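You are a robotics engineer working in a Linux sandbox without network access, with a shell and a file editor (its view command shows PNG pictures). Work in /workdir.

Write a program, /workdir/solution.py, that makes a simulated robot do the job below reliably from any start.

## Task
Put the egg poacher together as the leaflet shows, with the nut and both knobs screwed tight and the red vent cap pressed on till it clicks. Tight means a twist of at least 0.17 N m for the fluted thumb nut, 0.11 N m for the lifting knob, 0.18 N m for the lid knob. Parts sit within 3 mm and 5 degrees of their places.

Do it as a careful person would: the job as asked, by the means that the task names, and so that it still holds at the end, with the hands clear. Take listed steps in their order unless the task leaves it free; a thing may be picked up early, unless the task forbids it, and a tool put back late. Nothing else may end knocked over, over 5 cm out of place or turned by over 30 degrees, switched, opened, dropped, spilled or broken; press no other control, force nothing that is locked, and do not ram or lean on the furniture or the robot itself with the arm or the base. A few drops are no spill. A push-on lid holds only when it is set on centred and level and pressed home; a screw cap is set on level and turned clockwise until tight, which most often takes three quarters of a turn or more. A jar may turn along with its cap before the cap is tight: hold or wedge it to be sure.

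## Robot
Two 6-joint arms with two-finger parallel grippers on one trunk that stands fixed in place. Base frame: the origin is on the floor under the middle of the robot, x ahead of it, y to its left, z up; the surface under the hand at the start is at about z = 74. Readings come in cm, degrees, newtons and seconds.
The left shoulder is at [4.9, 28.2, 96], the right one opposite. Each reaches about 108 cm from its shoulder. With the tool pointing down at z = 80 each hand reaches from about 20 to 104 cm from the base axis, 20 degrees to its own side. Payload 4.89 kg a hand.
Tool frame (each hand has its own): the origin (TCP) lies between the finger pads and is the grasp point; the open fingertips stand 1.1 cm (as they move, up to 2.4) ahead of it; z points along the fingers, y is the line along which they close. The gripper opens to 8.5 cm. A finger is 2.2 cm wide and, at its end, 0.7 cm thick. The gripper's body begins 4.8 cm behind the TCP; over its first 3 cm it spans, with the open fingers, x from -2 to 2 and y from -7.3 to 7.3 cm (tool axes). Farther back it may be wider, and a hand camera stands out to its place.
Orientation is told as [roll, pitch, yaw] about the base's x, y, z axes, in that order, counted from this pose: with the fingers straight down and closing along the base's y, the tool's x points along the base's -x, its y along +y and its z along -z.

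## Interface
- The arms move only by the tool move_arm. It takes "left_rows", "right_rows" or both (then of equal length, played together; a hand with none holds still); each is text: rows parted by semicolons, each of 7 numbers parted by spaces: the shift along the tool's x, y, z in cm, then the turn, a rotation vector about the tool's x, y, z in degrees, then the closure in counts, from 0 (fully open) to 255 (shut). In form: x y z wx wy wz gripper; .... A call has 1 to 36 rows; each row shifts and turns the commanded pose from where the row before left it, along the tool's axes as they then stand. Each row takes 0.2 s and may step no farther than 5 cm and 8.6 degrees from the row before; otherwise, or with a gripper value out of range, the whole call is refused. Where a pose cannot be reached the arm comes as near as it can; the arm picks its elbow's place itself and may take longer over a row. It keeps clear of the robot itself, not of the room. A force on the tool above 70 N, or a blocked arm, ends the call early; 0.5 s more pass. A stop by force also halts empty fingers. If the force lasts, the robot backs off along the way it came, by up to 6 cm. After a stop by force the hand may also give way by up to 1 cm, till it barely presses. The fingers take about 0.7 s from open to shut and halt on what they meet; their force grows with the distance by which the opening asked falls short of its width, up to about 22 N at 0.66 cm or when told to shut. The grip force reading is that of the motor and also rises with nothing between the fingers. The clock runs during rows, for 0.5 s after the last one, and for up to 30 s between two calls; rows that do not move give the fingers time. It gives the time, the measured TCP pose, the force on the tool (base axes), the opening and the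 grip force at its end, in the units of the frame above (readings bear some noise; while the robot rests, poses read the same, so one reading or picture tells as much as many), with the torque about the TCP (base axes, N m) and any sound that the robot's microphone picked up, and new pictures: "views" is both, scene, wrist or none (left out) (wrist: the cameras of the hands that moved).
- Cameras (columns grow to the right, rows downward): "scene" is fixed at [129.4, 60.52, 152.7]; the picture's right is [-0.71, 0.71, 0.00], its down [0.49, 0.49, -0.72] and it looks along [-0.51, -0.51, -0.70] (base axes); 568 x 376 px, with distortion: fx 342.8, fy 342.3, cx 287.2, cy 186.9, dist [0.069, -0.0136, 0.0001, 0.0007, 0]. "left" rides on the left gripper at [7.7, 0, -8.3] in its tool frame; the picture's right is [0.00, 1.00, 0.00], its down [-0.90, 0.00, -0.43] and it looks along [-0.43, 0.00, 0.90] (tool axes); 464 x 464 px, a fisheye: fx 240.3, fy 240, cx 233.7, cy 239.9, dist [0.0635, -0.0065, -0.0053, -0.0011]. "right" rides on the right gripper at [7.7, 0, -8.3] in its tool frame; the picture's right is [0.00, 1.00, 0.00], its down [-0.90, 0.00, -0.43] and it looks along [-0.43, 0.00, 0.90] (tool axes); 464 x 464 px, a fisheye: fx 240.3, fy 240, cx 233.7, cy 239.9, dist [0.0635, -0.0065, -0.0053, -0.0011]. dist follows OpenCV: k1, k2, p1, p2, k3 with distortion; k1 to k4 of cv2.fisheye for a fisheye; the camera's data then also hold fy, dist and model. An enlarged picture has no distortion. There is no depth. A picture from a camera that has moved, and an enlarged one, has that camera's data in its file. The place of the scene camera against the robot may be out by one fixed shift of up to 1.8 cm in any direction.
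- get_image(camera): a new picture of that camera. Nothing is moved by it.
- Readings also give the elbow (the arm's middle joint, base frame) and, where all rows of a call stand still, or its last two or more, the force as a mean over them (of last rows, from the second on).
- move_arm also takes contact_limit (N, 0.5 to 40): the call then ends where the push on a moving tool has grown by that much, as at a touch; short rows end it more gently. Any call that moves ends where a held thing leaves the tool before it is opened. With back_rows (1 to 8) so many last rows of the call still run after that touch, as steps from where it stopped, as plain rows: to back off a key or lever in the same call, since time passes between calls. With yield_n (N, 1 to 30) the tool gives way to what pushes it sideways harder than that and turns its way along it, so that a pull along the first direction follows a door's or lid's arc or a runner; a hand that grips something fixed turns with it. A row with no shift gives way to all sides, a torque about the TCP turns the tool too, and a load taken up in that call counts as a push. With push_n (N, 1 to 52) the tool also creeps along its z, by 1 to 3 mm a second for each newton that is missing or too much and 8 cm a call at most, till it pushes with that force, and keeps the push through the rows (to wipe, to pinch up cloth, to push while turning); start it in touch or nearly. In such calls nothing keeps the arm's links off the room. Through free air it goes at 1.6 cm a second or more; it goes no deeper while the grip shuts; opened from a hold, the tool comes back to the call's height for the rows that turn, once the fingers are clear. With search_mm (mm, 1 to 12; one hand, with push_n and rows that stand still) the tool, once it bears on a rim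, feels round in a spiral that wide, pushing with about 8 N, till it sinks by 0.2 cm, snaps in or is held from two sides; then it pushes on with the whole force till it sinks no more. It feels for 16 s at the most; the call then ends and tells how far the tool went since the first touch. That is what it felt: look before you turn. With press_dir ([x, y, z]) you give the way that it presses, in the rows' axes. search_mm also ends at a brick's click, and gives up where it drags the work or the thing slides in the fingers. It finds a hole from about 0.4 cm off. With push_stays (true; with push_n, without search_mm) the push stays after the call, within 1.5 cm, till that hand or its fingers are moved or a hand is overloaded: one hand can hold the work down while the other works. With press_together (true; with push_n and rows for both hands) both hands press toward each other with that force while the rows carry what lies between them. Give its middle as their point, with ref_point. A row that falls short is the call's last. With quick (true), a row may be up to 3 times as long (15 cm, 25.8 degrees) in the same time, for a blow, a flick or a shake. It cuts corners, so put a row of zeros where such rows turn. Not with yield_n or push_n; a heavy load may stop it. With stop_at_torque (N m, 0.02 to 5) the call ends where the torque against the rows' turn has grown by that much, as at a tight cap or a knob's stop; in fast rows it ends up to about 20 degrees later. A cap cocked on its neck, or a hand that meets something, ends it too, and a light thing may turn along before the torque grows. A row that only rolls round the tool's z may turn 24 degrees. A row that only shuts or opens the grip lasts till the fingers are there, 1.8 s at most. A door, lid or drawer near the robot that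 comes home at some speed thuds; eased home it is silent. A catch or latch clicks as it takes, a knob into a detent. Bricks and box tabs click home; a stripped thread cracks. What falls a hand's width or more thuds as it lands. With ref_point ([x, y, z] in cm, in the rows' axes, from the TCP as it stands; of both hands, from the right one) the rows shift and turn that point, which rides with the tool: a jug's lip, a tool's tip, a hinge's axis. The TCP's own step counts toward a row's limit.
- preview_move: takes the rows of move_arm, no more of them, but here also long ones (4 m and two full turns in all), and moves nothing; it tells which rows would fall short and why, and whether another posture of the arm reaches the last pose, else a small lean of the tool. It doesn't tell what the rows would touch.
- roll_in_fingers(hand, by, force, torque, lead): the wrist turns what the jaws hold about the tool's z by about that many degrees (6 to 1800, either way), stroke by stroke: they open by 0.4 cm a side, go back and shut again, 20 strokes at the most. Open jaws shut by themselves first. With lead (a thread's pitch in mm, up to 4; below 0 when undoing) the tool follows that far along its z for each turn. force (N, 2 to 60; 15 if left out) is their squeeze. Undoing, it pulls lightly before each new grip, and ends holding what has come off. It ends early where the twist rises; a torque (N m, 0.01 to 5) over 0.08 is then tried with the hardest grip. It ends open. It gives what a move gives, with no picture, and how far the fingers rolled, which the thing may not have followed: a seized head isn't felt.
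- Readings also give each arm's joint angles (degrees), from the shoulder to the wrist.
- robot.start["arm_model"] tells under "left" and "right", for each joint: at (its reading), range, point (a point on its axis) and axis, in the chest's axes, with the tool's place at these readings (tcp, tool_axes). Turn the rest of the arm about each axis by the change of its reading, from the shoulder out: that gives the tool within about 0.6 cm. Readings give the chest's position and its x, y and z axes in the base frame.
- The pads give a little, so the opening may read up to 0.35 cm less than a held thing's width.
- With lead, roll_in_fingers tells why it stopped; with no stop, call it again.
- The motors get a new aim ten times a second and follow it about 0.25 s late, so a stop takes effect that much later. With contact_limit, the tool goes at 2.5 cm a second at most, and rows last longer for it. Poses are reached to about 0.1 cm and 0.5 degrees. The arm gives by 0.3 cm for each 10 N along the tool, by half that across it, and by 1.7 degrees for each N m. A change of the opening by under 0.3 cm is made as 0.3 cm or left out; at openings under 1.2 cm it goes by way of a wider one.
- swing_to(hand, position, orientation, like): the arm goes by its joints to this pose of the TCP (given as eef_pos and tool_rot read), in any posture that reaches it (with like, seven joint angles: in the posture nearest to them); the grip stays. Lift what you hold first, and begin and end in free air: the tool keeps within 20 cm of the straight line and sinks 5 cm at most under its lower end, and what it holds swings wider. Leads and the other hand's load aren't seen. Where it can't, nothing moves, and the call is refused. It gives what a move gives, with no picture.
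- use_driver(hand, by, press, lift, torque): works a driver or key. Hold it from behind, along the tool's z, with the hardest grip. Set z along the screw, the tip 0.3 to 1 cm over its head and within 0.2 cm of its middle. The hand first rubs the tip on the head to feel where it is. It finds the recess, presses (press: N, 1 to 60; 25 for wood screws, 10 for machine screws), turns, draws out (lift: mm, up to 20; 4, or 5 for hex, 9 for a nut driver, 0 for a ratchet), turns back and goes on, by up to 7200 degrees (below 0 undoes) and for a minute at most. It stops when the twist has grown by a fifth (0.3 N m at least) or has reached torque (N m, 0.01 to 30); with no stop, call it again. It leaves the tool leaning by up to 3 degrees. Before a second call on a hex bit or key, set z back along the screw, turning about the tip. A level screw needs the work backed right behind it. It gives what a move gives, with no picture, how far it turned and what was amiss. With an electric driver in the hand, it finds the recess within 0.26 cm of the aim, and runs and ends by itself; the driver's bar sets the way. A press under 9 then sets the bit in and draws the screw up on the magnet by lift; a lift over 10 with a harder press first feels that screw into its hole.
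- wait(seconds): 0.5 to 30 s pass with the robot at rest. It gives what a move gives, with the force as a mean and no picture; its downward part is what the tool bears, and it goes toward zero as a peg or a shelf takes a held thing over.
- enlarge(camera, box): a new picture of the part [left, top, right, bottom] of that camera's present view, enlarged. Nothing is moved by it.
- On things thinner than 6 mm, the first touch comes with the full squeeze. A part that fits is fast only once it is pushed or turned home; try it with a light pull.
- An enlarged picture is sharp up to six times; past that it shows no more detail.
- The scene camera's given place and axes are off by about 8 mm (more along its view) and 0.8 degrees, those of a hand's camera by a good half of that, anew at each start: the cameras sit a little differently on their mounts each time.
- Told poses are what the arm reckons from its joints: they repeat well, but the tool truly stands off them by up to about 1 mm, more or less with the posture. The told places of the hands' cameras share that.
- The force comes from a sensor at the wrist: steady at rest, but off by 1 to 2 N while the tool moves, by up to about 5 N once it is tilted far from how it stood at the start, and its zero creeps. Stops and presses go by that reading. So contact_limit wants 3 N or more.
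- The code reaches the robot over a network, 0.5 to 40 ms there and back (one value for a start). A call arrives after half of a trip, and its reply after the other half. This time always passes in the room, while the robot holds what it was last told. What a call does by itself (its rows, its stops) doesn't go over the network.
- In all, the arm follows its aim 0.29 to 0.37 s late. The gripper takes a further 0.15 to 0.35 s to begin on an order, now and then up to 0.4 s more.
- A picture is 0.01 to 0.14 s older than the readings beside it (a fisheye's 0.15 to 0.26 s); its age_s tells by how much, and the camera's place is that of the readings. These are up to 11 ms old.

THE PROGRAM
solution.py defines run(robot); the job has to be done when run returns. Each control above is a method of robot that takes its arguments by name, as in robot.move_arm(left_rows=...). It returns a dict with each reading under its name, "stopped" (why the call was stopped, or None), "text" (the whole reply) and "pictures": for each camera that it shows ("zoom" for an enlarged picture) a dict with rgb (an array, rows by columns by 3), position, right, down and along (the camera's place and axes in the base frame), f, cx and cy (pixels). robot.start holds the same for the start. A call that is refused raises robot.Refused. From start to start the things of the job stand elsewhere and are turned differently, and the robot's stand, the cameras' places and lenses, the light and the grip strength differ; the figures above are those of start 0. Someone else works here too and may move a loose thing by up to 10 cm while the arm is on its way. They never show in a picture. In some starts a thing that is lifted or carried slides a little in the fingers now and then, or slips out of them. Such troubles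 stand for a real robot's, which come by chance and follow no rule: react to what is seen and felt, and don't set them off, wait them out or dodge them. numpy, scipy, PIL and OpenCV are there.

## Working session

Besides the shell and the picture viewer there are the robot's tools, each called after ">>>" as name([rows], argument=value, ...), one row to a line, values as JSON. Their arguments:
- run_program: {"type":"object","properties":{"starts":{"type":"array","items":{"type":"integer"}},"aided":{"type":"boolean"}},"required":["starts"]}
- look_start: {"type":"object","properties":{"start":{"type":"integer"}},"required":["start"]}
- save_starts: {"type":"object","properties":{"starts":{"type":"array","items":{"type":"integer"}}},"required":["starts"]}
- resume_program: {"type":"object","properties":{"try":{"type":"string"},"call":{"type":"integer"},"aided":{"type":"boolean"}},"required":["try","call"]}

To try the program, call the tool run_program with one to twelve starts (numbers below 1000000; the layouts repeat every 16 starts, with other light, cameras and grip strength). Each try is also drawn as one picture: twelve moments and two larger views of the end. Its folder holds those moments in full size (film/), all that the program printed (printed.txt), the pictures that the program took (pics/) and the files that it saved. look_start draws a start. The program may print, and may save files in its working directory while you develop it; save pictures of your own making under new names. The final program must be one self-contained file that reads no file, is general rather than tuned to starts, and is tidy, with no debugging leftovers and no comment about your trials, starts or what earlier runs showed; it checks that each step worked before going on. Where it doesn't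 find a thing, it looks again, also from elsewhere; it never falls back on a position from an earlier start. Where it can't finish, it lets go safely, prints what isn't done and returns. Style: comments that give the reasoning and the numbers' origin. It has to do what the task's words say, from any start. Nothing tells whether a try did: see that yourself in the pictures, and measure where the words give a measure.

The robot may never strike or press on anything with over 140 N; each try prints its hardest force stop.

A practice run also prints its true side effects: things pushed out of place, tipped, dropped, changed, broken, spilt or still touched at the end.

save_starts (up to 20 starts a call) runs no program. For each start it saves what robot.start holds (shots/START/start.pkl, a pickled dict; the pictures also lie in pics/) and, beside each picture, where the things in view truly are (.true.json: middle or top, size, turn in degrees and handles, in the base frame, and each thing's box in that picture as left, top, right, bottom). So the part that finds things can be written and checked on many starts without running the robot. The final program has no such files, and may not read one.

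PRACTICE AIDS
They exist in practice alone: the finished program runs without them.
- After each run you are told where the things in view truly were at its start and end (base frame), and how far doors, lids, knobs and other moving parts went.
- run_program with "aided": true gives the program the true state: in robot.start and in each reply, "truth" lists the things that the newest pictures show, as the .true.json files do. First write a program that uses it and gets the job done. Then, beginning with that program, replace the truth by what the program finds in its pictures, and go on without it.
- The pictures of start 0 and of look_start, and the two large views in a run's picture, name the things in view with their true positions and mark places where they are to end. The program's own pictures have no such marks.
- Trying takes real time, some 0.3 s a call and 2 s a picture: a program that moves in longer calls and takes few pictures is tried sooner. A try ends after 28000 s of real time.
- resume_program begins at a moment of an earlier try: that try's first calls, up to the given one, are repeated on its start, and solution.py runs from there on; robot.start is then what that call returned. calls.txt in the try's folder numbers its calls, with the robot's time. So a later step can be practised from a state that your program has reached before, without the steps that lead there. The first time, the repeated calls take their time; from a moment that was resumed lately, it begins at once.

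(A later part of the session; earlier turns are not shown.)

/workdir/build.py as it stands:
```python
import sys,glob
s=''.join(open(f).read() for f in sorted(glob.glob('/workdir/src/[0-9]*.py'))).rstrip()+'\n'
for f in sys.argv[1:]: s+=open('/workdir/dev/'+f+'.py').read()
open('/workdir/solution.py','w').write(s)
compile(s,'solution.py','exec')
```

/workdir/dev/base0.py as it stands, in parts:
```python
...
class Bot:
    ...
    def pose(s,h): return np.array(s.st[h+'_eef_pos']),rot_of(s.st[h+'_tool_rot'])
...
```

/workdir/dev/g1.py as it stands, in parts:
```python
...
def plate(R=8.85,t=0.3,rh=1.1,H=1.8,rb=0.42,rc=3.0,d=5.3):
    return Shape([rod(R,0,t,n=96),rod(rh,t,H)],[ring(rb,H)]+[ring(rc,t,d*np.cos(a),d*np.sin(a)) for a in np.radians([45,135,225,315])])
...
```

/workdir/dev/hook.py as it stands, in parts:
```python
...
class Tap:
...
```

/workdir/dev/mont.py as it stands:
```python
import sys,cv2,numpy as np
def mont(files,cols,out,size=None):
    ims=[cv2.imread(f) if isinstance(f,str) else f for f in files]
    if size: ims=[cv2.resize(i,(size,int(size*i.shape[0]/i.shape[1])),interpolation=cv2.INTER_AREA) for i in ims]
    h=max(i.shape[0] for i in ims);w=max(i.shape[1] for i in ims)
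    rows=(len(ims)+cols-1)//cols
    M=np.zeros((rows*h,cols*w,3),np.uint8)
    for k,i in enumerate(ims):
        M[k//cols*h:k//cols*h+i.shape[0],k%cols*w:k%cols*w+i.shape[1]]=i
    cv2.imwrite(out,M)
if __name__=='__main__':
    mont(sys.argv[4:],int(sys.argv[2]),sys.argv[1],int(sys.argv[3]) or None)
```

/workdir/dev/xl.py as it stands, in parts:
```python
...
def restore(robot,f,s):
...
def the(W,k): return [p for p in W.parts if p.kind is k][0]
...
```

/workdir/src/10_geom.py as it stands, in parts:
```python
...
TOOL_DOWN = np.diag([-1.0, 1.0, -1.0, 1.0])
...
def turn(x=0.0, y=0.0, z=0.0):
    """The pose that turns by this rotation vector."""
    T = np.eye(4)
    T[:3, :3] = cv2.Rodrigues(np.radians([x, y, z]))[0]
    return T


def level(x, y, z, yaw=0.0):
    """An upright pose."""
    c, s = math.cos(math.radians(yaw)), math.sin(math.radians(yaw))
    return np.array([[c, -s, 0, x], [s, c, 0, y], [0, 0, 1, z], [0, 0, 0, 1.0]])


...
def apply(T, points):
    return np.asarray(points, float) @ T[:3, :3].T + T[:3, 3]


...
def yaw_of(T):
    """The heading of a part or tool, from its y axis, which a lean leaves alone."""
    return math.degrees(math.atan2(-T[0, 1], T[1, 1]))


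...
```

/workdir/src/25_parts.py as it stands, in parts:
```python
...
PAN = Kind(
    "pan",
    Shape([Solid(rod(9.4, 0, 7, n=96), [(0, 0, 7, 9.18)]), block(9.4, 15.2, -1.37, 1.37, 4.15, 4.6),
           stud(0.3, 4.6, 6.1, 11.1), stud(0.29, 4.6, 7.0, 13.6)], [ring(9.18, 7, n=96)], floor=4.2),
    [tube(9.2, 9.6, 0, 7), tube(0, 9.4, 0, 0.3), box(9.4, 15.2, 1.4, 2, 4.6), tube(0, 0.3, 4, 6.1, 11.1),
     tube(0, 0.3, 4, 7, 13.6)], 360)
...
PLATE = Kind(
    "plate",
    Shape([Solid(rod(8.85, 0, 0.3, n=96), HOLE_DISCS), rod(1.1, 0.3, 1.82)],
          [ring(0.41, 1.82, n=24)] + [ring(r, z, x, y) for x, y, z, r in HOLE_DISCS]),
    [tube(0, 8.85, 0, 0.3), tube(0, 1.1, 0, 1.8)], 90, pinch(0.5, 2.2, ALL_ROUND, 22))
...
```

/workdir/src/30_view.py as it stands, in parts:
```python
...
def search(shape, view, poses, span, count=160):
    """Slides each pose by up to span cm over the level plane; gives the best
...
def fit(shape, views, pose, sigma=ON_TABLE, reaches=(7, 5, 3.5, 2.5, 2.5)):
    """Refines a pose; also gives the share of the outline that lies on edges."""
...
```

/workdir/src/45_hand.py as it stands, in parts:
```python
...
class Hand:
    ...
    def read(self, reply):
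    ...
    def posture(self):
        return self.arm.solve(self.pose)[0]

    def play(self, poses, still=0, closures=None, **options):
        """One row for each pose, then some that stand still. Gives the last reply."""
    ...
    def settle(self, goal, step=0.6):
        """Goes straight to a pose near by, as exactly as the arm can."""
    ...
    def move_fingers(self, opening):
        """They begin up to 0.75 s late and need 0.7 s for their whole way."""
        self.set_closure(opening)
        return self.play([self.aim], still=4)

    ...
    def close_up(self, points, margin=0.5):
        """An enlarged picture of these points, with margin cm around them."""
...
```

```bash
cd /workdir; d=$(ls -d runs/* | tail -1); grep -v enlarge $d/log.txt | cut -c1-210 | head -70; cd $d;  python3 ../../dev/mont.py ../../pics/m.png 5 330 $(ls ov_*.jpg | head -20)
```

```text
  #1 t53.0 wait {'seconds': 0.5}  
TAKE trivet left lean 0 cost 0.003812722497021949
  #2 t57.9 move_arm21  l p[37.8 30.13 82.79] r[0.0 0.4 4.0] F[-0.1 -0.2 0.0] T[0.05 -0.04 0.02] op3.41 
measure pre trivet (37.88 30.17 73.99 y3.7 t0.0) moved [0.05 0.04 -0.01 -0.00 0.00 -0.29] share 0.91
  #4 t59.4 move_arm4  l p[37.84 30.11 81.54] r[0.0 0.5 4.0] F[-0.5 0.5 0.2] T[-0.07 -0.07 0.01] op3.41 
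  #5 t60.4 move_arm2  l p[37.86 30.13 81.56] r[-0.1 -0.4 3.3] F[-0.4 0.2 0.0] T[-0.05 -0.06 0.01] op3.41 
  #6 t61.4 move_arm2  l p[37.87 30.12 81.55] r[0.3 -0.1 3.8] F[-0.5 0.1 -0.1] T[-0.02 -0.08 0.02] op3.41 
  #7 t64.1 move_arm9 {'contact_limit': 6} l p[37.94 30.12 77.55] r[0.1 0.3 3.8] F[-0.3 0.1 -0.3] T[-0.02 -0.03 0.01] op3.41 
  #8 t66.3 move_arm5  l p[37.92 30.12 77.56] r[0.0 0.4 3.8] F[-0.7 0.2 0.0] T[-0.04 -0.08 0.02] op1.8 
measure grip trivet (37.88 30.21 73.99 y3.7 t0.0) moved [-0.00 0.04 -0.00 -0.00 0.00 0.03] share 0.95
hold vs grip [-0.03 -0.09 -0.03 -0.00 0.40 -0.06]
  #10 t68.4 move_arm7  l p[37.9 30.13 82.57] r[0.0 0.3 3.8] F[-0.4 0.3 -2.5] T[-0.06 -0.06 0.01] op1.8 
  #11 t73.6 move_arm23  l p[67.31 -7.51 86.38] r[0.0 0.5 -28.7] F[-0.4 0.2 -2.0] T[-0.04 -0.05 0.01] op1.8 
measure held trivet (67.33 -7.40 82.80 y-28.8 t0.3) moved [0.00 0.02 -0.01 -0.28 -0.12 -0.04] share 0.94
measure base pan (67.31 -7.32 73.99 y91.0 t0.0) moved [0.08 -0.07 -0.01 0.00 0.00 0.04] share 0.87
  #14 t75.1 move_arm4  l p[67.4 -7.42 84.98] r[0.5 0.3 -28.7] F[-0.4 -0.2 -2.0] T[0.02 -0.06 0.02] op1.8 
  #15 t76.1 move_arm2  l p[67.3 -7.52 84.94] r[0.4 0.3 -28.7] F[-0.3 -0.1 -1.6] T[0.0 -0.05 0.02] op1.8 
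  #16 t84.1 move_arm36 {'contact_limit': 4.0} l p[67.24 -7.42 78.09] r[0.2 0.3 -28.7] F[-0.8 0.0 -1.6] T[0.02 -0.13 0.01] op1.8 stopped in row 36 (left hand): the force on the tool changed by as much as was ask
LOWERED; part vs goal [-0.04 -0.00 0.22 -0.08 -0.22 0.17]
  #17 t86.1 move_arm5  l p[67.24 -7.43 78.09] r[0.2 0.3 -28.7] F[-0.8 -0.2 0.1] T[0.03 -0.13 0.02] op3.41 
  #18 t88.5 move_arm9  l p[67.22 -7.44 83.05] r[0.2 0.3 -28.7] F[-0.5 0.1 -0.4] T[-0.01 -0.07 0.0] op3.41 
measure after trivet (67.30 -7.32 74.39 y-28.8 t0.2) moved [0.02 -0.00 -0.12 0.00 -0.00 0.01] share 0.93
SAVED trivet 19
TAKE plate right lean 0 cost 0.035515046929673014
  #20 t95.7 move_arm32  l p[48.32 57.94 112.19] r[0.1 0.1 -0.2] F[-0.3 -0.4 0.2] T[0.06 -0.06 0.01] op3.41 
  #21 t99.5 move_arm16  r p[43.95 -44.45 81.97] r[0.0 0.1 -26.1] F[-0.7 0.1 0.3] T[-0.02 -0.11 0.01] op3.79 
measure pre plate (43.92 -44.44 73.95 y-145.9 t0.0) moved [0.03 0.03 -0.05 -0.00 -0.00 0.13] share 0.92
  #23 t100.8 move_arm3  r p[43.94 -44.4 80.9] r[0.0 0.2 -26.1] F[-0.9 0.2 0.3] T[-0.03 -0.1 0.01] op3.79 
  #24 t103.2 move_arm9 {'contact_limit': 6} r p[43.89 -44.43 76.87] r[0.0 0.2 -26.1] F[-0.4 -0.3 0.0] T[0.03 -0.05 0.01] op3.79 
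  #25 t105.4 move_arm5  r p[43.88 -44.43 76.86] r[0.0 0.2 -26.1] F[-1.0 0.6 0.3] T[-0.07 -0.06 0.0] op2.11 
measure grip plate (43.95 -44.36 73.94 y-145.7 t0.0) moved [-0.07 -0.05 -0.01 0.00 0.00 0.27] share 0.95
hold vs grip [0.03 -0.09 0.00 0.01 0.20 0.42]
  #27 t107.5 move_arm7  r p[43.86 -44.43 81.82] r[0.0 0.2 -26.1] F[-0.8 0.0 -2.0] T[-0.03 -0.1 -0.01] op2.11 
  #28 t112.5 move_arm22  r p[67.27 -7.28 88.06] r[-0.3 -0.1 30.6] F[-0.8 0.2 -1.5] T[-0.04 -0.11 0.0] op2.04 
measure held plate (67.35 -7.20 85.13 y-88.5 t0.7) moved [0.01 0.08 -0.01 0.17 0.43 0.47] share 0.51
measure base trivet (67.21 -7.25 74.39 y-29.1 t0.2) moved [-0.10 0.02 -0.00 0.00 0.00 -0.30] share 0.64
  #31 t114.6 move_arm7  r p[67.05 -7.34 84.52] r[-0.9 0.4 30.1] F[-1.0 0.5 -2.2] T[-0.09 -0.14 0.01] op2.04 
  #32 t122.3 move_arm35 {'contact_limit': 4.0} r p[67.12 -7.39 80.57] r[-0.8 0.4 30.1] F[-0.1 0.0 1.1] T[0.01 0.0 0.03] op2.04 stopped in row 35 (right hand): the force on the tool changed by as much as was ask
LOWERED; part vs goal [0.10 -0.01 0.05 0.23 -0.17 0.26]
  #33 t124.3 move_arm5  r p[67.12 -7.39 80.57] r[-0.8 0.4 30.1] F[-0.1 -0.5 0.4] T[0.06 -0.02 0.02] op3.79 
  #34 t126.7 move_arm9  r p[67.04 -7.41 85.53] r[-0.8 0.4 30.1] F[-0.4 0.6 -0.6] T[-0.11 -0.07 0.0] op3.79 
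measure after plate (67.16 -7.26 77.60 y-86.1 t0.5) moved [-0.08 -0.03 -0.03 -0.00 0.00 2.88] share 0.48
SAVED plate 35
TAKE lifting knob left lean 0 cost 0.12352730492373311
  #36 t132.1 move_arm23  r p[47.83 -57.95 112.0] r[-0.1 0.0 0.1] F[0.5 0.1 -0.3] T[-0.02 0.07 -0.01] op3.79 
  #37 t136.8 move_arm20  l p[60.98 23.53 82.21] r[-0.2 0.1 -3.8] F[-0.5 0.0 0.4] T[0.0 -0.07 0.0] op4.13 
measure pre lifting knob (61.09 23.61 74.00 y55.8 t0.0) moved [0.09 0.07 -0.00 -0.00 -0.00 -0.24] share 0.96
  #39 t138.1 move_arm3  l p[61.07 23.61 81.12] r[-0.2 0.1 -4.3] F[-0.3 0.0 -0.2] T[0.0 -0.05 0.03] op4.13 
  #40 t140.3 move_arm8 {'contact_limit': 6} l p[61.11 23.61 77.14] r[-0.2 0.1 -4.3] F[-0.5 -0.1 0.0] T[0.02 -0.07 0.02] op4.13 
  #41 t142.3 move_arm5  l p[61.11 23.6 77.14] r[0.2 0.4 -4.3] F[-0.7 0.0 0.1] T[0.02 -0.11 0.0] op2.57 
measure grip lifting knob (61.11 23.71 73.97 y55.3 t0.0) moved [0.09 0.04 -0.02 0.00 0.00 -0.50] share 0.84
hold vs grip [-0.01 -0.11 0.04 -0.20 0.40 -0.44]
  #43 t144.6 move_arm7  l p[61.03 23.59 82.27] r[0.1 -0.2 -4.3] F[-0.7 0.0 -0.8] T[0.0 -0.11 0.0] op2.57 
  #44 t149.5 move_arm21  l p[67.08 -7.37 86.46] r[0.5 0.3 -28.7] F[-0.7 -0.3 -0.3] T[0.05 -0.1 0.01] op2.57 
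measure held lifting knob (67.11 -7.25 83.26 y30.5 t0.4) moved [-0.02 0.02 -0.04 0.30 0.54 -0.39] share 0.80
measure base trivet (67.21 -7.25 74.39 y-29.1 t0.2) moved [0.00 0.00 0.00 0.00 0.00 0.00] share 0.00
  #47 t151.3 move_arm6  l p[67.17 -7.33 83.83] r[0.7 -0.3 -28.2] F[-0.3 -0.1 0.2] T[-0.01 -0.06 0.01] op2.57 
  #48 t153.2 move_arm15 {'contact_limit': 4.0} l p[67.16 -7.29 83.44] r[0.6 -0.2 -28.2] F[-0.3 -0.3 0.9] T[0.01 -0.01 0.02] op2.57 stopped in row 7 (left hand): the force on the tool changed by as much as was a
LOWERED; part vs goal [0.05 0.04 0.85 0.22 -0.06 0.06]
SAVED lift_touch 48
  #49 t155.0 move_arm6 {'stop_at_torque': 0.15} l p[67.27 -7.32 83.4] r[0.3 -0.1 -148.3] F[-1.2 0.7 0.1] T[-0.25 -0.27 0.02] op2.57 
  #50 t157.0 move_arm5  l p[67.26 -7.31 83.38] r[0.3 -0.1 -148.3] F[-0.8 -0.2 0.1] T[0.01 -0.13 0.0] op3.91 
measure spin plate (67.24 -7.25 77.62 y-84.7 t0.5) moved [-0.01 0.08 0.01 -0.00 0.00 1.45] share 0.85
  #52 t160.3 move_arm13  l p[67.26 -7.15 83.3] r[0.2 -0.1 146.6] F[-0.1 -0.4 -0.1] T[0.02 -0.04 0.02] op3.91 left hand out of reach, approached as far as the arm can: row 13 (row 13: joint 6 at its end (1 is at
  #53 t162.3 move_arm5  l p[67.24 -7.18 83.32] r[0.2 -0.1 146.5] F[-0.1 -0.3 -0.3] T[-0.01 -0.02 0.01] op2.57 
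  #54 t166.4 move_arm13 {'stop_at_torque': 0.15} l p[67.25 -7.3 83.33] r[0.1 -0.1 -148.4] F[-0.1 0.1 -0.5] T[-0.01 -0.03 0.01] op2.57 
  #55 t169.3 move_arm5  l p[67.24 -7.3 83.32] r[0.1 -0.1 -148.4] F[-0.4 0.3 0.5] T[-0.04 -0.07 0.0] op3.91 
measure spin plate (67.40 -7.19 77.62 y-84.8 t0.5) moved [-0.04 0.16 0.01 -0.00 0.00 -0.11] share 0.48
  #57 t172.6 move_arm13  l p[67.27 -7.14 83.27] r[0.0 0.1 146.7] F[-0.7 -0.3 -0.3] T[0.04 -0.1 0.0] op3.91 left hand out of reach, approached as far as the arm can: row 13 (row 13: joint 6 at its end (1 is at t
  #58 t174.6 move_arm5  l p[67.26 -7.15 83.27] r[0.0 0.1 146.2] F[-0.4 -0.5 0.3] T[0.01 -0.07 0.03] op2.57 
```

View /workdir/pics/m.png

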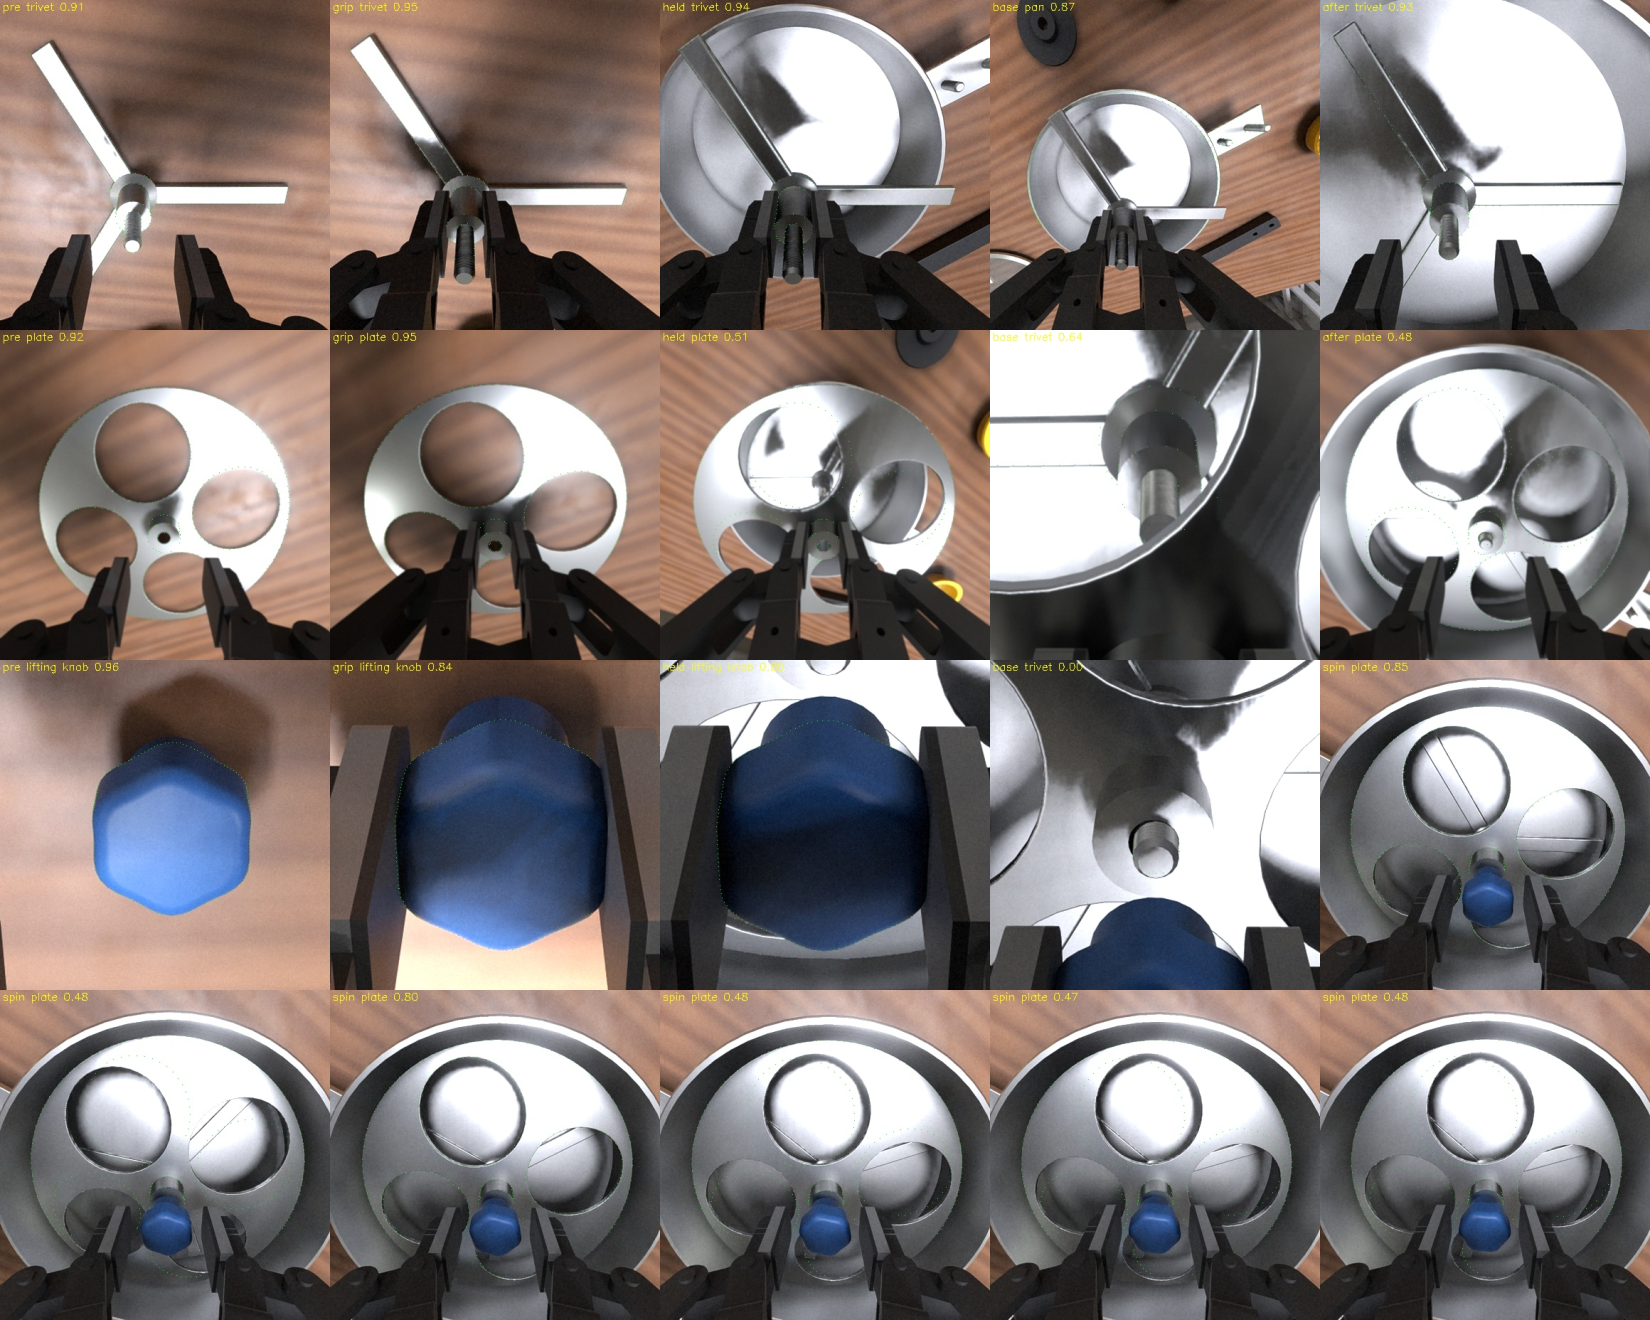

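```bash
cd /workdir; tail -2 runs/012_start14/calls.txt; tail -8 runs/012_start14/log.txt | cut -c1-200; cat > dev/x5.py <<'E'
def run(robot):
    global TAP
    TAP=robot=Tap(robot)
    W=restore(robot,'012_start14/state_lift_touch.pkl',14)
    hand=W.hands[0];pan=the(W,PAN);plate=the(W,PLATE);hand.part=None
    def look():
        v=hand.close_up(apply(plate.pose,PLATE.shape.corners))
        c=[search(PLATE.shape,v,[plate.pose@turn(z=a)],0.2) for a in range(-45,45,3)]
        p,s=max(c,key=lambda x:x[1]);p,s=fit(PLATE.shape,[v],p);plate.pose=p
        return round(yaw_of(p),1),round(s,2)
    print(look())
    for push,n,step in((6,12,23),(6,12,23),(6,12,23),(10,20,3),(14,20,3),(18,20,3)):
        y0=hand.aim.copy()
        hand.move_fingers(0)
        if n==12:
            r=hand.play([hand.aim]*3+[hand.aim@turn(z=20*(i+1)) for i in range(n)],push_n=push,stop_at_torque=0.08)
            print(push,'z',hand.pose[2,3],'yaw',round(yaw_of(hand.pose)),'T',hand.torque,'F',hand.force,r['stopped'])
        else:
            hand.play([hand.aim]*5,push_n=push)
            for k in range(4):
                r=hand.play([hand.aim@turn(z=3*(i+1)) for i in range(5)],push_n=push)
                print(push,'z',hand.pose[2,3],'yaw',round(yaw_of(hand.pose)),'T',hand.torque,'F',hand.force,r['stopped'])
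        hand.move_fingers(3.9)
        print(look())
        back=math.floor((math.degrees(hand.posture[5])+170)/60)*60
        T=hand.aim.copy();T[2,3]=82.75
        hand.play([T@turn(z=-20*(i+1)) for i in range(back//20)])
E
python3 build.py hook xl x5
```

```text
106 225.8 s move_arm
107 228.0 s move_arm
  #77 t215.1 move_arm13  l p[67.3 -7.15 82.79] r[0.1 0.0 146.6] F[-0.8 -0.3 -0.1] T[0.05 -0.1 0.0] op3.91 left hand out of reach, approached as far as the arm can: row 13 (row 13: joint 6 at its end (
  #78 t217.3 move_arm5  l p[67.29 -7.2 82.8] r[0.2 0.0 146.5] F[-1.2 -2.6 0.3] T[0.02 -0.11 0.0] op2.57 
  #79 t220.5 move_arm13 {'stop_at_torque': 0.15} l p[67.2 -7.25 82.69] r[0.2 0.2 -148.3] F[-0.7 0.2 0.3] T[0.04 -0.07 0.02] op2.57 
  #80 t222.5 move_arm5  l p[67.2 -7.25 82.69] r[-0.3 0.2 -148.3] F[-0.5 -0.4 0.1] T[0.06 -0.08 -0.01] op3.89 
  #81 t222.5 enlarge {'camera': 'left', 'box': [91, 81, 376, 366]}  
measure spin plate (67.28 -7.27 77.64 y-90.9 t0.5) moved [0.06 -0.06 -0.01 -0.00 0.00 -0.30] share 0.47
  #82 t225.8 move_arm13  l p[67.32 -7.06 82.75] r[0.3 0.1 146.8] F[-0.7 -0.4 -0.2] T[0.05 -0.11 -0.01] op3.91 left hand out of reach, approached as far as the arm can: row 13 (row 13: joint 6 at its e
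  #83 t228.0 move_arm5  l p[67.28 -7.12 82.79] r[0.4 0.1 146.8] F[-1.5 -2.7 0.5] T[-0.03 -0.04 0.0] op2.57 
```

>>> resume_program(try="012_start14", call=106)

```text
start 14: the program crashed; ended at 246 s after 12 calls; force stops 0; side effects: none; picture: runs/013_start14/film.png
truly, at the start (base frame, cm): poacher pan middle [67.2, -4.6, 77.5], turned 91.0 degrees; pan handle middle [85.8, 1.5, 74.8], turned -77.0 degrees; three-armed trivet middle [37.7, 32.1, 76.9], turned 4.0 degrees; cup plate middle [43.9, -44.5, 74.9], turned -146.0 degrees; poaching cup middle [52.0, 6.1, 76.4], turned 169.0 degrees; poaching cup middle [52.3, 32.9, 76.4], turned -105.0 degrees; poaching cup middle [73.3, 17.3, 76.4], turned -88.0 degrees; poaching cup middle [81.1, 45.8, 76.4], turned -70.0 degrees; poacher lid middle [76.6, -38.7, 77.4], turned -168.0 degrees; finger guard middle [50.0, -6.5, 74.6], turned -161.0 degrees; fluted thumb nut middle [60.0, 40.8, 75.2], turned 67.0 degrees; lifting knob middle [61.1, 23.5, 75.2], turned 26.0 degrees; lid knob middle [65.3, -57.6, 75.5], turned -107.0 degrees; vent cap middle [56.0, 16.0, 74.8], turned -112.0 degrees; leaflet middle [34.3, -3.3, 87.3], turned 90.0 degrees
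truly, at the end (base frame, cm): poacher pan middle [67.2, -4.5, 77.5], turned 91.0 degrees; pan handle middle [85.8, 1.5, 74.8], turned -77.0 degrees; three-armed trivet middle [68.7, -8.5, 77.4], turned -134.0 degrees; cup plate middle [67.4, -7.1, 78.6], turned 168.0 degrees; poaching cup middle [52.0, 6.1, 76.4], turned 169.0 degrees; poaching cup middle [52.3, 32.9, 76.4], turned -105.0 degrees; poaching cup middle [73.3, 17.3, 76.4], turned -88.0 degrees; poaching cup middle [81.1, 45.8, 76.4], turned -70.0 degrees; poacher lid middle [76.6, -38.7, 77.4], turned -168.0 degrees; finger guard middle [50.0, -6.5, 74.6], turned -161.0 degrees; fluted thumb nut middle [60.0, 40.8, 75.2], turned 67.0 degrees; lifting knob middle [67.3, -7.1, 80.8], turned -57.0 degrees; lid knob middle [65.3, -57.6, 75.5], turned -107.0 degrees; vent cap middle [56.0, 16.0, 74.8], turned -112.0 degrees; leaflet middle [34.3, -3.3, 87.3], turned 90.0 degrees
(-110.4, 0.79)
6 z 82.65 yaw -93 T [0.04 0.01 0.02] F [-2.5 -4.2  7.5] None
(-110.3, 0.79)
6 z 82.4 yaw -122 T [ 0.08 -0.21 -0.03] F [-1.8 -0.2  1. ] stopped in row 10 (left hand): the torque grew by the amount asked; the commanded pose is now the measured one
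(-102.7, 0.79)
Traceback (most recent call last):
  File "solution.py", line 1261, in run
    hand.play([T@turn(z=-20*(i+1)) for i in range(back//20)])
    ~~~~~~~~~^^^^^^^^^^^^^^^^^^^^^^^^^^^^^^^^^^^^^^^^^^^^^^^^
  File "solution.py", line 775, in play
    reply = self.call("move_arm", **{f"{self.name}_rows": ";".join(rows)}, **options)
  File "solution.py", line 751, in call
    reply = getattr(self.robot, control)(**arguments)
  File "solution.py", line 1135, in f
    r = getattr(s.r, name)(**k); s.n += 1; s.t = r.get('t', s.t); s.last = r
Refused: row 1 steps farther than a row can; nothing moved
```

```bash
cd /workdir; cut -c1-260 runs/013_start14/log.txt | grep -v enlarge; python3 - <<'E'
s=open('dev/x5.py').read()
s=s.replace("T=hand.aim.copy();T[2,3]=82.75","T=level(*plate.pose[:2,3],82.75,yaw_of(hand.aim))@TOOL_DOWN;hand.settle(T)")
s=s.replace("((6,12,23),(6,12,23),(6,12,23),(10,20,3),(14,20,3),(18,20,3))","((6,12,23),(6,12,23),(6,20,3),(10,20,3),(14,20,3),(18,20,3),(24,20,3))").replace(",stop_at_torque=0.08","")
s=s.replace("for k in range(4):","for k in range(3):")
open('dev/x5.py','w').write(s)
E
python3 build.py hook xl x5
```

```text
  #1 t226.8 wait {'seconds': 0.5}  
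  #3 t229.2 move_arm5  l p[67.27 -7.1 82.77] r[0.4 0.1 146.6] F[-1.7 -2.8 0.2] T[0.0 -0.1 0.0] op2.57 
  #4 t234.9 move_arm15 {'push_n': 6, 'stop_at_torque': 0.08} l p[67.29 -7.2 82.65] r[-0.4 -0.6 -93.2] F[-2.5 -4.2 7.5] T[0.04 0.01 0.02] op2.57 
  #5 t237.3 move_arm5  l p[67.29 -7.2 82.65] r[-0.4 -0.5 -93.2] F[-0.7 -0.5 0.1] T[0.08 -0.12 0.0] op3.89 
  #7 t238.8 move_arm3  l p[67.35 -7.07 82.42] r[-0.5 -0.1 -33.3] F[-0.4 -0.8 0.1] T[0.11 -0.06 0.0] op3.89 
  #8 t241.0 move_arm5  l p[67.32 -7.11 82.44] r[-0.6 -0.1 -33.3] F[-1.0 -2.2 0.6] T[-0.07 -0.02 0.01] op2.57 
  #9 t243.3 move_arm15 {'push_n': 6, 'stop_at_torque': 0.08} l p[67.32 -7.1 82.4] r[0.0 -0.6 -121.5] F[-1.8 -0.2 1.0] T[0.08 -0.21 -0.03] op2.57 stopped in row 10 (left hand): the torque grew by the amount asked; the commanded pose is now the measured one
  #10 t245.3 move_arm5  l p[67.32 -7.1 82.4] r[0.0 -0.6 -121.5] F[-0.7 -0.2 0.1] T[0.04 -0.11 0.01] op3.89 
```

>>> resume_program(try="012_start14", call=106)

```text
start 14: the program ran to its end; ended at 314 s after 67 calls; force stops 0; side effects: none; picture: runs/014_start14/film.png
truly, at the start (base frame, cm): poacher pan middle [67.2, -4.6, 77.5], turned 91.0 degrees; pan handle middle [85.8, 1.5, 74.8], turned -77.0 degrees; three-armed trivet middle [37.7, 32.1, 76.9], turned 4.0 degrees; cup plate middle [43.9, -44.5, 74.9], turned -146.0 degrees; poaching cup middle [52.0, 6.1, 76.4], turned 169.0 degrees; poaching cup middle [52.3, 32.9, 76.4], turned -105.0 degrees; poaching cup middle [73.3, 17.3, 76.4], turned -88.0 degrees; poaching cup middle [81.1, 45.8, 76.4], turned -70.0 degrees; poacher lid middle [76.6, -38.7, 77.4], turned -168.0 degrees; finger guard middle [50.0, -6.5, 74.6], turned -161.0 degrees; fluted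 thumb nut middle [60.0, 40.8, 75.2], turned 67.0 degrees; lifting knob middle [61.1, 23.5, 75.2], turned 26.0 degrees; lid knob middle [65.3, -57.6, 75.5], turned -107.0 degrees; vent cap middle [56.0, 16.0, 74.8], turned -112.0 degrees; leaflet middle [34.3, -3.3, 87.3], turned 90.0 degrees
truly, at the end (base frame, cm): poacher pan middle [67.2, -4.5, 77.5], turned 91.0 degrees; pan handle middle [85.8, 1.5, 74.8], turned -77.0 degrees; three-armed trivet middle [66.3, -9.2, 77.4], turned 147.0 degrees; cup plate middle [67.4, -7.6, 78.6], turned 89.0 degrees; poaching cup middle [52.0, 6.1, 76.4], turned 169.0 degrees; poaching cup middle [52.3, 32.9, 76.4], turned -105.0 degrees; poaching cup middle [73.3, 17.3, 76.4], turned -88.0 degrees; poaching cup middle [81.1, 45.8, 76.4], turned -70.0 degrees; poacher lid middle [76.6, -38.7, 77.4], turned -168.0 degrees; finger guard middle [50.0, -6.5, 74.6], turned -161.0 degrees; fluted thumb nut middle [60.0, 40.8, 75.2], turned 67.0 degrees; lifting knob middle [67.4, -7.5, 80.8], turned -140.0 degrees; lid knob middle [65.3, -57.6, 75.5], turned -107.0 degrees; vent cap middle [56.0, 16.0, 74.8], turned -112.0 degrees; leaflet middle [34.3, -3.3, 87.3], turned 90.0 degrees
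(-110.3, 0.79)
6 z 82.65 yaw -93 T [ 0.07 -0.05  0.03] F [-2.8 -4.4  5.5] None
(-110.6, 0.8)
6 z 82.69 yaw 156 T [ 0.01 -0.07  0.11] F [ 0.5 -0.8  3.9] None
(-91.6, 0.82)
6 z 82.78 yaw 156 T [ 0.06 -0.08 -0.01] F [0.2 1.8 6. ] None
6 z 82.81 yaw 156 T [-0.08 -0.07  0.  ] F [0.  3.2 6.2] None
6 z 82.81 yaw 156 T [-0.01 -0.07 -0.01] F [0.1 2.9 5.9] None
(-91.8, 0.8)
10 z 82.7 yaw 156 T [ 0.05 -0.08 -0.01] F [-2.5  3.6  9.9] None
10 z 82.7 yaw 156 T [ 0.05 -0.04 -0.02] F [-2.   3.6  9.7] None
10 z 82.7 yaw 156 T [ 0.08 -0.03  0.  ] F [-1.9  3.3  9.4] None
(-92.1, 0.82)
14 z 82.76 yaw 156 T [ 0.02 -0.02  0.01] F [-0.8  5.4 12.8] None
14 z 82.76 yaw 156 T [ 0.16 -0.13  0.17] F [ 0.   8.1 13.1] None
14 z 82.76 yaw 156 T [ 0.16 -0.1   0.15] F [ 0.2  7.9 12.8] None
(-91.7, 0.8)
18 z 82.71 yaw 156 T [0.1  0.05 0.2 ] F [-2.3  8.7 17.6] None
18 z 82.71 yaw 155 T [0.08 0.01 0.16] F [-2.4  8.8 17.2] None
18 z 82.71 yaw 155 T [0.15 0.05 0.11] F [-1.9  8.3 17.3] None
(-92.0, 0.83)
24 z 82.8 yaw 155 T [ 0.01 -0.09  0.01] F [-0.6 -0.2 -0.2] None
24 z 82.8 yaw 155 T [ 0.03 -0.12  0.03] F [-0.7 -0.2 -0.4] None
24 z 82.8 yaw 155 T [ 0.03 -0.13  0.01] F [-0.9 -0.3 -0.5] None
(-91.8, 0.81)
```

```bash
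cd /workdir; cut -c1-330 runs/014_start14/log.txt | grep -v enlarge | sed -n '5,19p;29,34p;38,52p'
```

```text
  #7 t236.5 move_arm2  l p[67.42 -7.06 82.49] r[0.1 -0.2 -93.3] F[-0.7 -0.2 0.0] T[0.02 -0.11 0.01] op3.89 
  #8 t237.5 move_arm2  l p[67.33 -7.1 82.68] r[0.1 -0.2 -93.3] F[-0.5 0.0 0.1] T[0.01 -0.09 0.01] op3.89 
  #9 t238.7 move_arm3  l p[67.31 -7.09 82.73] r[-0.1 0.1 -33.1] F[0.1 -0.5 0.3] T[0.08 0.02 0.0] op3.89 
  #10 t240.9 move_arm5  l p[67.31 -7.17 82.75] r[-0.2 0.1 -33.6] F[-1.1 -2.7 0.6] T[0.04 -0.02 -0.01] op2.57 
  #11 t243.9 move_arm15 {'push_n': 6} l p[67.42 -7.11 82.69] r[0.0 -0.1 155.9] F[0.5 -0.8 3.9] T[0.01 -0.07 0.11] op2.57 left hand out of reach, approached as far as the arm can: row 12 (row 12: joint 6 at its end (1 is at the shoulder); short by 0.0 cm and 9.0 degrees)
  #12 t246.3 move_arm5  l p[67.42 -7.1 82.69] r[0.0 -0.1 155.8] F[-0.7 -0.5 0.2] T[0.06 -0.11 0.0] op3.91 
  #14 t247.5 move_arm2  l p[67.32 -7.17 82.51] r[0.0 -0.1 155.8] F[-0.6 -0.6 0.0] T[0.1 -0.1 0.01] op3.91 
  #15 t248.5 move_arm2  l p[67.46 -7.19 82.79] r[0.0 -0.1 155.8] F[-0.6 -0.1 -0.3] T[0.01 -0.09 0.0] op3.91 
  #16 t249.3 move_arm1  l p[67.45 -7.19 82.77] r[0.0 -0.1 155.8] F[-0.7 -0.3 0.2] T[0.03 -0.12 0.01] op3.91 
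  #17 t251.3 move_arm5  l p[67.45 -7.19 82.78] r[-0.1 -0.1 155.8] F[-0.6 0.1 0.5] T[0.0 -0.14 0.0] op2.57 
  #18 t252.9 move_arm5 {'push_n': 6} l p[67.46 -7.19 82.78] r[-0.1 0.0 155.8] F[-2.0 0.9 6.1] T[0.02 -0.1 0.0] op2.57 
  #19 t253.7 move_arm5 {'push_n': 6} l p[67.45 -7.19 82.78] r[-0.1 0.0 155.8] F[0.2 1.8 6.0] T[0.06 -0.08 -0.01] op2.57 left hand out of reach, approached as far as the arm can: row 1 (row 1: joint 6 at its end (1 is at the shoulder); short by 0.0 cm and 2.0 degrees)
  #20 t254.5 move_arm5 {'push_n': 6} l p[67.42 -7.29 82.81] r[-0.1 0.0 155.8] F[0.0 3.2 6.2] T[-0.08 -0.07 0.0] op2.57 left hand out of reach, approached as far as the arm can: row 1 (row 1: joint 6 at its end (1 is at the shoulder); short by 0.0 cm and 3.0 degrees)
  #21 t255.3 move_arm5 {'push_n': 6} l p[67.42 -7.3 82.81] r[-0.1 0.0 155.8] F[0.1 2.9 5.9] T[-0.01 -0.07 -0.01] op2.57 left hand out of reach, approached as far as the arm can: row 1 (row 1: joint 6 at its end (1 is at the shoulder); short by 0.0 cm and 3.0 degrees)
  #22 t257.8 move_arm5  l p[67.42 -7.29 82.81] r[-0.1 0.0 155.8] F[-0.5 0.2 0.1] T[-0.05 -0.09 0.01] op3.91 
  #34 t272.5 move_arm2  l p[67.33 -7.59 82.21] r[-0.1 0.1 155.3] F[0.1 0.1 -0.2] T[-0.01 0.01 0.02] op3.91 
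  #35 t273.6 move_arm2  l p[67.32 -7.4 82.76] r[-0.1 0.0 155.8] F[-0.4 0.0 -0.6] T[-0.02 -0.06 0.0] op3.91 
  #36 t274.6 move_arm1  l p[67.32 -7.41 82.76] r[-0.1 0.0 155.8] F[-0.6 0.0 -0.5] T[-0.02 -0.09 0.01] op3.91 
  #37 t276.7 move_arm5  l p[67.32 -7.41 82.76] r[-0.1 0.0 155.8] F[-0.2 0.2 -0.3] T[-0.02 -0.07 0.01] op2.57 
  #38 t278.3 move_arm5 {'push_n': 14} l p[67.32 -7.41 82.76] r[-0.1 0.2 155.8] F[-1.5 3.7 12.9] T[0.0 0.02 -0.01] op2.57 
  #39 t279.1 move_arm5 {'push_n': 14} l p[67.34 -7.48 82.76] r[-0.1 0.3 155.8] F[-0.8 5.4 12.8] T[0.02 -0.02 0.01] op2.57 left hand out of reach, approached as far as the arm can: row 1 (row 1: joint 6 at its end (1 is at the shoulder); short by 0.0 cm and 3.0 degrees)
  #44 t285.2 move_arm2  l p[67.21 -7.85 82.06] r[0.0 -0.4 155.2] F[-0.3 0.0 -0.2] T[0.0 -0.06 0.0] op3.91 
  #45 t286.4 move_arm3  l p[67.41 -7.36 82.72] r[0.3 0.0 155.7] F[-0.4 -0.5 -0.2] T[0.06 -0.06 -0.02] op3.91 
  #46 t287.4 move_arm2  l p[67.38 -7.56 82.7] r[0.3 0.0 155.7] F[-0.6 -0.1 0.0] T[0.03 -0.07 0.01] op3.91 
  #47 t288.3 move_arm1  l p[67.38 -7.55 82.7] r[0.3 0.0 155.7] F[-0.4 -0.2 0.2] T[0.05 -0.05 0.02] op3.91 
  #48 t290.5 move_arm5  l p[67.39 -7.52 82.72] r[0.2 0.0 155.7] F[0.1 1.8 0.3] T[0.08 -0.06 0.02] op2.57 
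  #49 t292.1 move_arm5 {'push_n': 18} l p[67.39 -7.52 82.71] r[0.2 0.0 155.7] F[-4.4 7.9 17.6] T[0.11 0.04 0.01] op2.57 
  #50 t292.9 move_arm5 {'push_n': 18} l p[67.39 -7.53 82.71] r[0.1 0.2 155.6] F[-2.3 8.7 17.6] T[0.1 0.05 0.2] op2.57 left hand out of reach, approached as far as the arm can: row 1 (row 1: joint 6 at its end (1 is at the shoulder); short by 0.0 cm and 3.0 degrees)
  #51 t293.7 move_arm5 {'push_n': 18} l p[67.39 -7.53 82.71] r[0.1 0.2 155.5] F[-2.4 8.8 17.2] T[0.08 0.01 0.16] op2.57 left hand out of reach, approached as far as the arm can: row 1 (row 1: joint 6 at its end (1 is at the shoulder); short by 0.0 cm and 3.0 degrees)
  #52 t294.5 move_arm5 {'push_n': 18} l p[67.39 -7.53 82.71] r[0.1 0.2 155.5] F[-1.9 8.3 17.3] T[0.15 0.05 0.11] op2.57 left hand out of reach, approached as far as the arm can: row 1 (row 1: joint 6 at its end (1 is at the shoulder); short by 0.0 cm and 3.0 degrees)
  #53 t297.8 move_arm5  l p[67.27 -7.74 82.73] r[0.1 0.2 155.5] F[-0.1 -0.2 0.0] T[0.04 0.0 0.02] op3.91 
  #55 t299.8 move_arm2  l p[67.29 -7.75 81.81] r[-0.1 -0.2 155.5] F[-0.4 -0.1 -0.1] T[0.0 -0.08 0.02] op3.91 
  #56 t301.0 move_arm3  l p[67.31 -7.56 82.8] r[-0.1 -0.2 155.5] F[-0.6 0.0 -0.3] T[-0.02 -0.09 0.0] op3.91 
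  #57 t301.9 move_arm1  l p[67.3 -7.56 82.78] r[-0.1 -0.2 155.5] F[-0.5 0.2 -0.3] T[-0.04 -0.08 0.01] op3.91 
  #58 t304.1 move_arm5  l p[67.32 -7.52 82.8] r[-0.2 -0.2 155.5] F[-0.6 -0.3 -0.2] T[0.05 -0.11 0.03] op2.57 
  #59 t304.9 move_arm5 {'push_n': 24} l p[67.32 -7.52 82.8] r[-0.2 -0.2 155.5] F[-0.8 -0.4 -0.2] T[0.05 -0.14 0.02] op2.57 left hand out of reach, approached as far as the arm can: row 1 (row 1: joint 6 at its end (1 is at the shoulder); short by 0.0 cm and 0.0 degrees)
```

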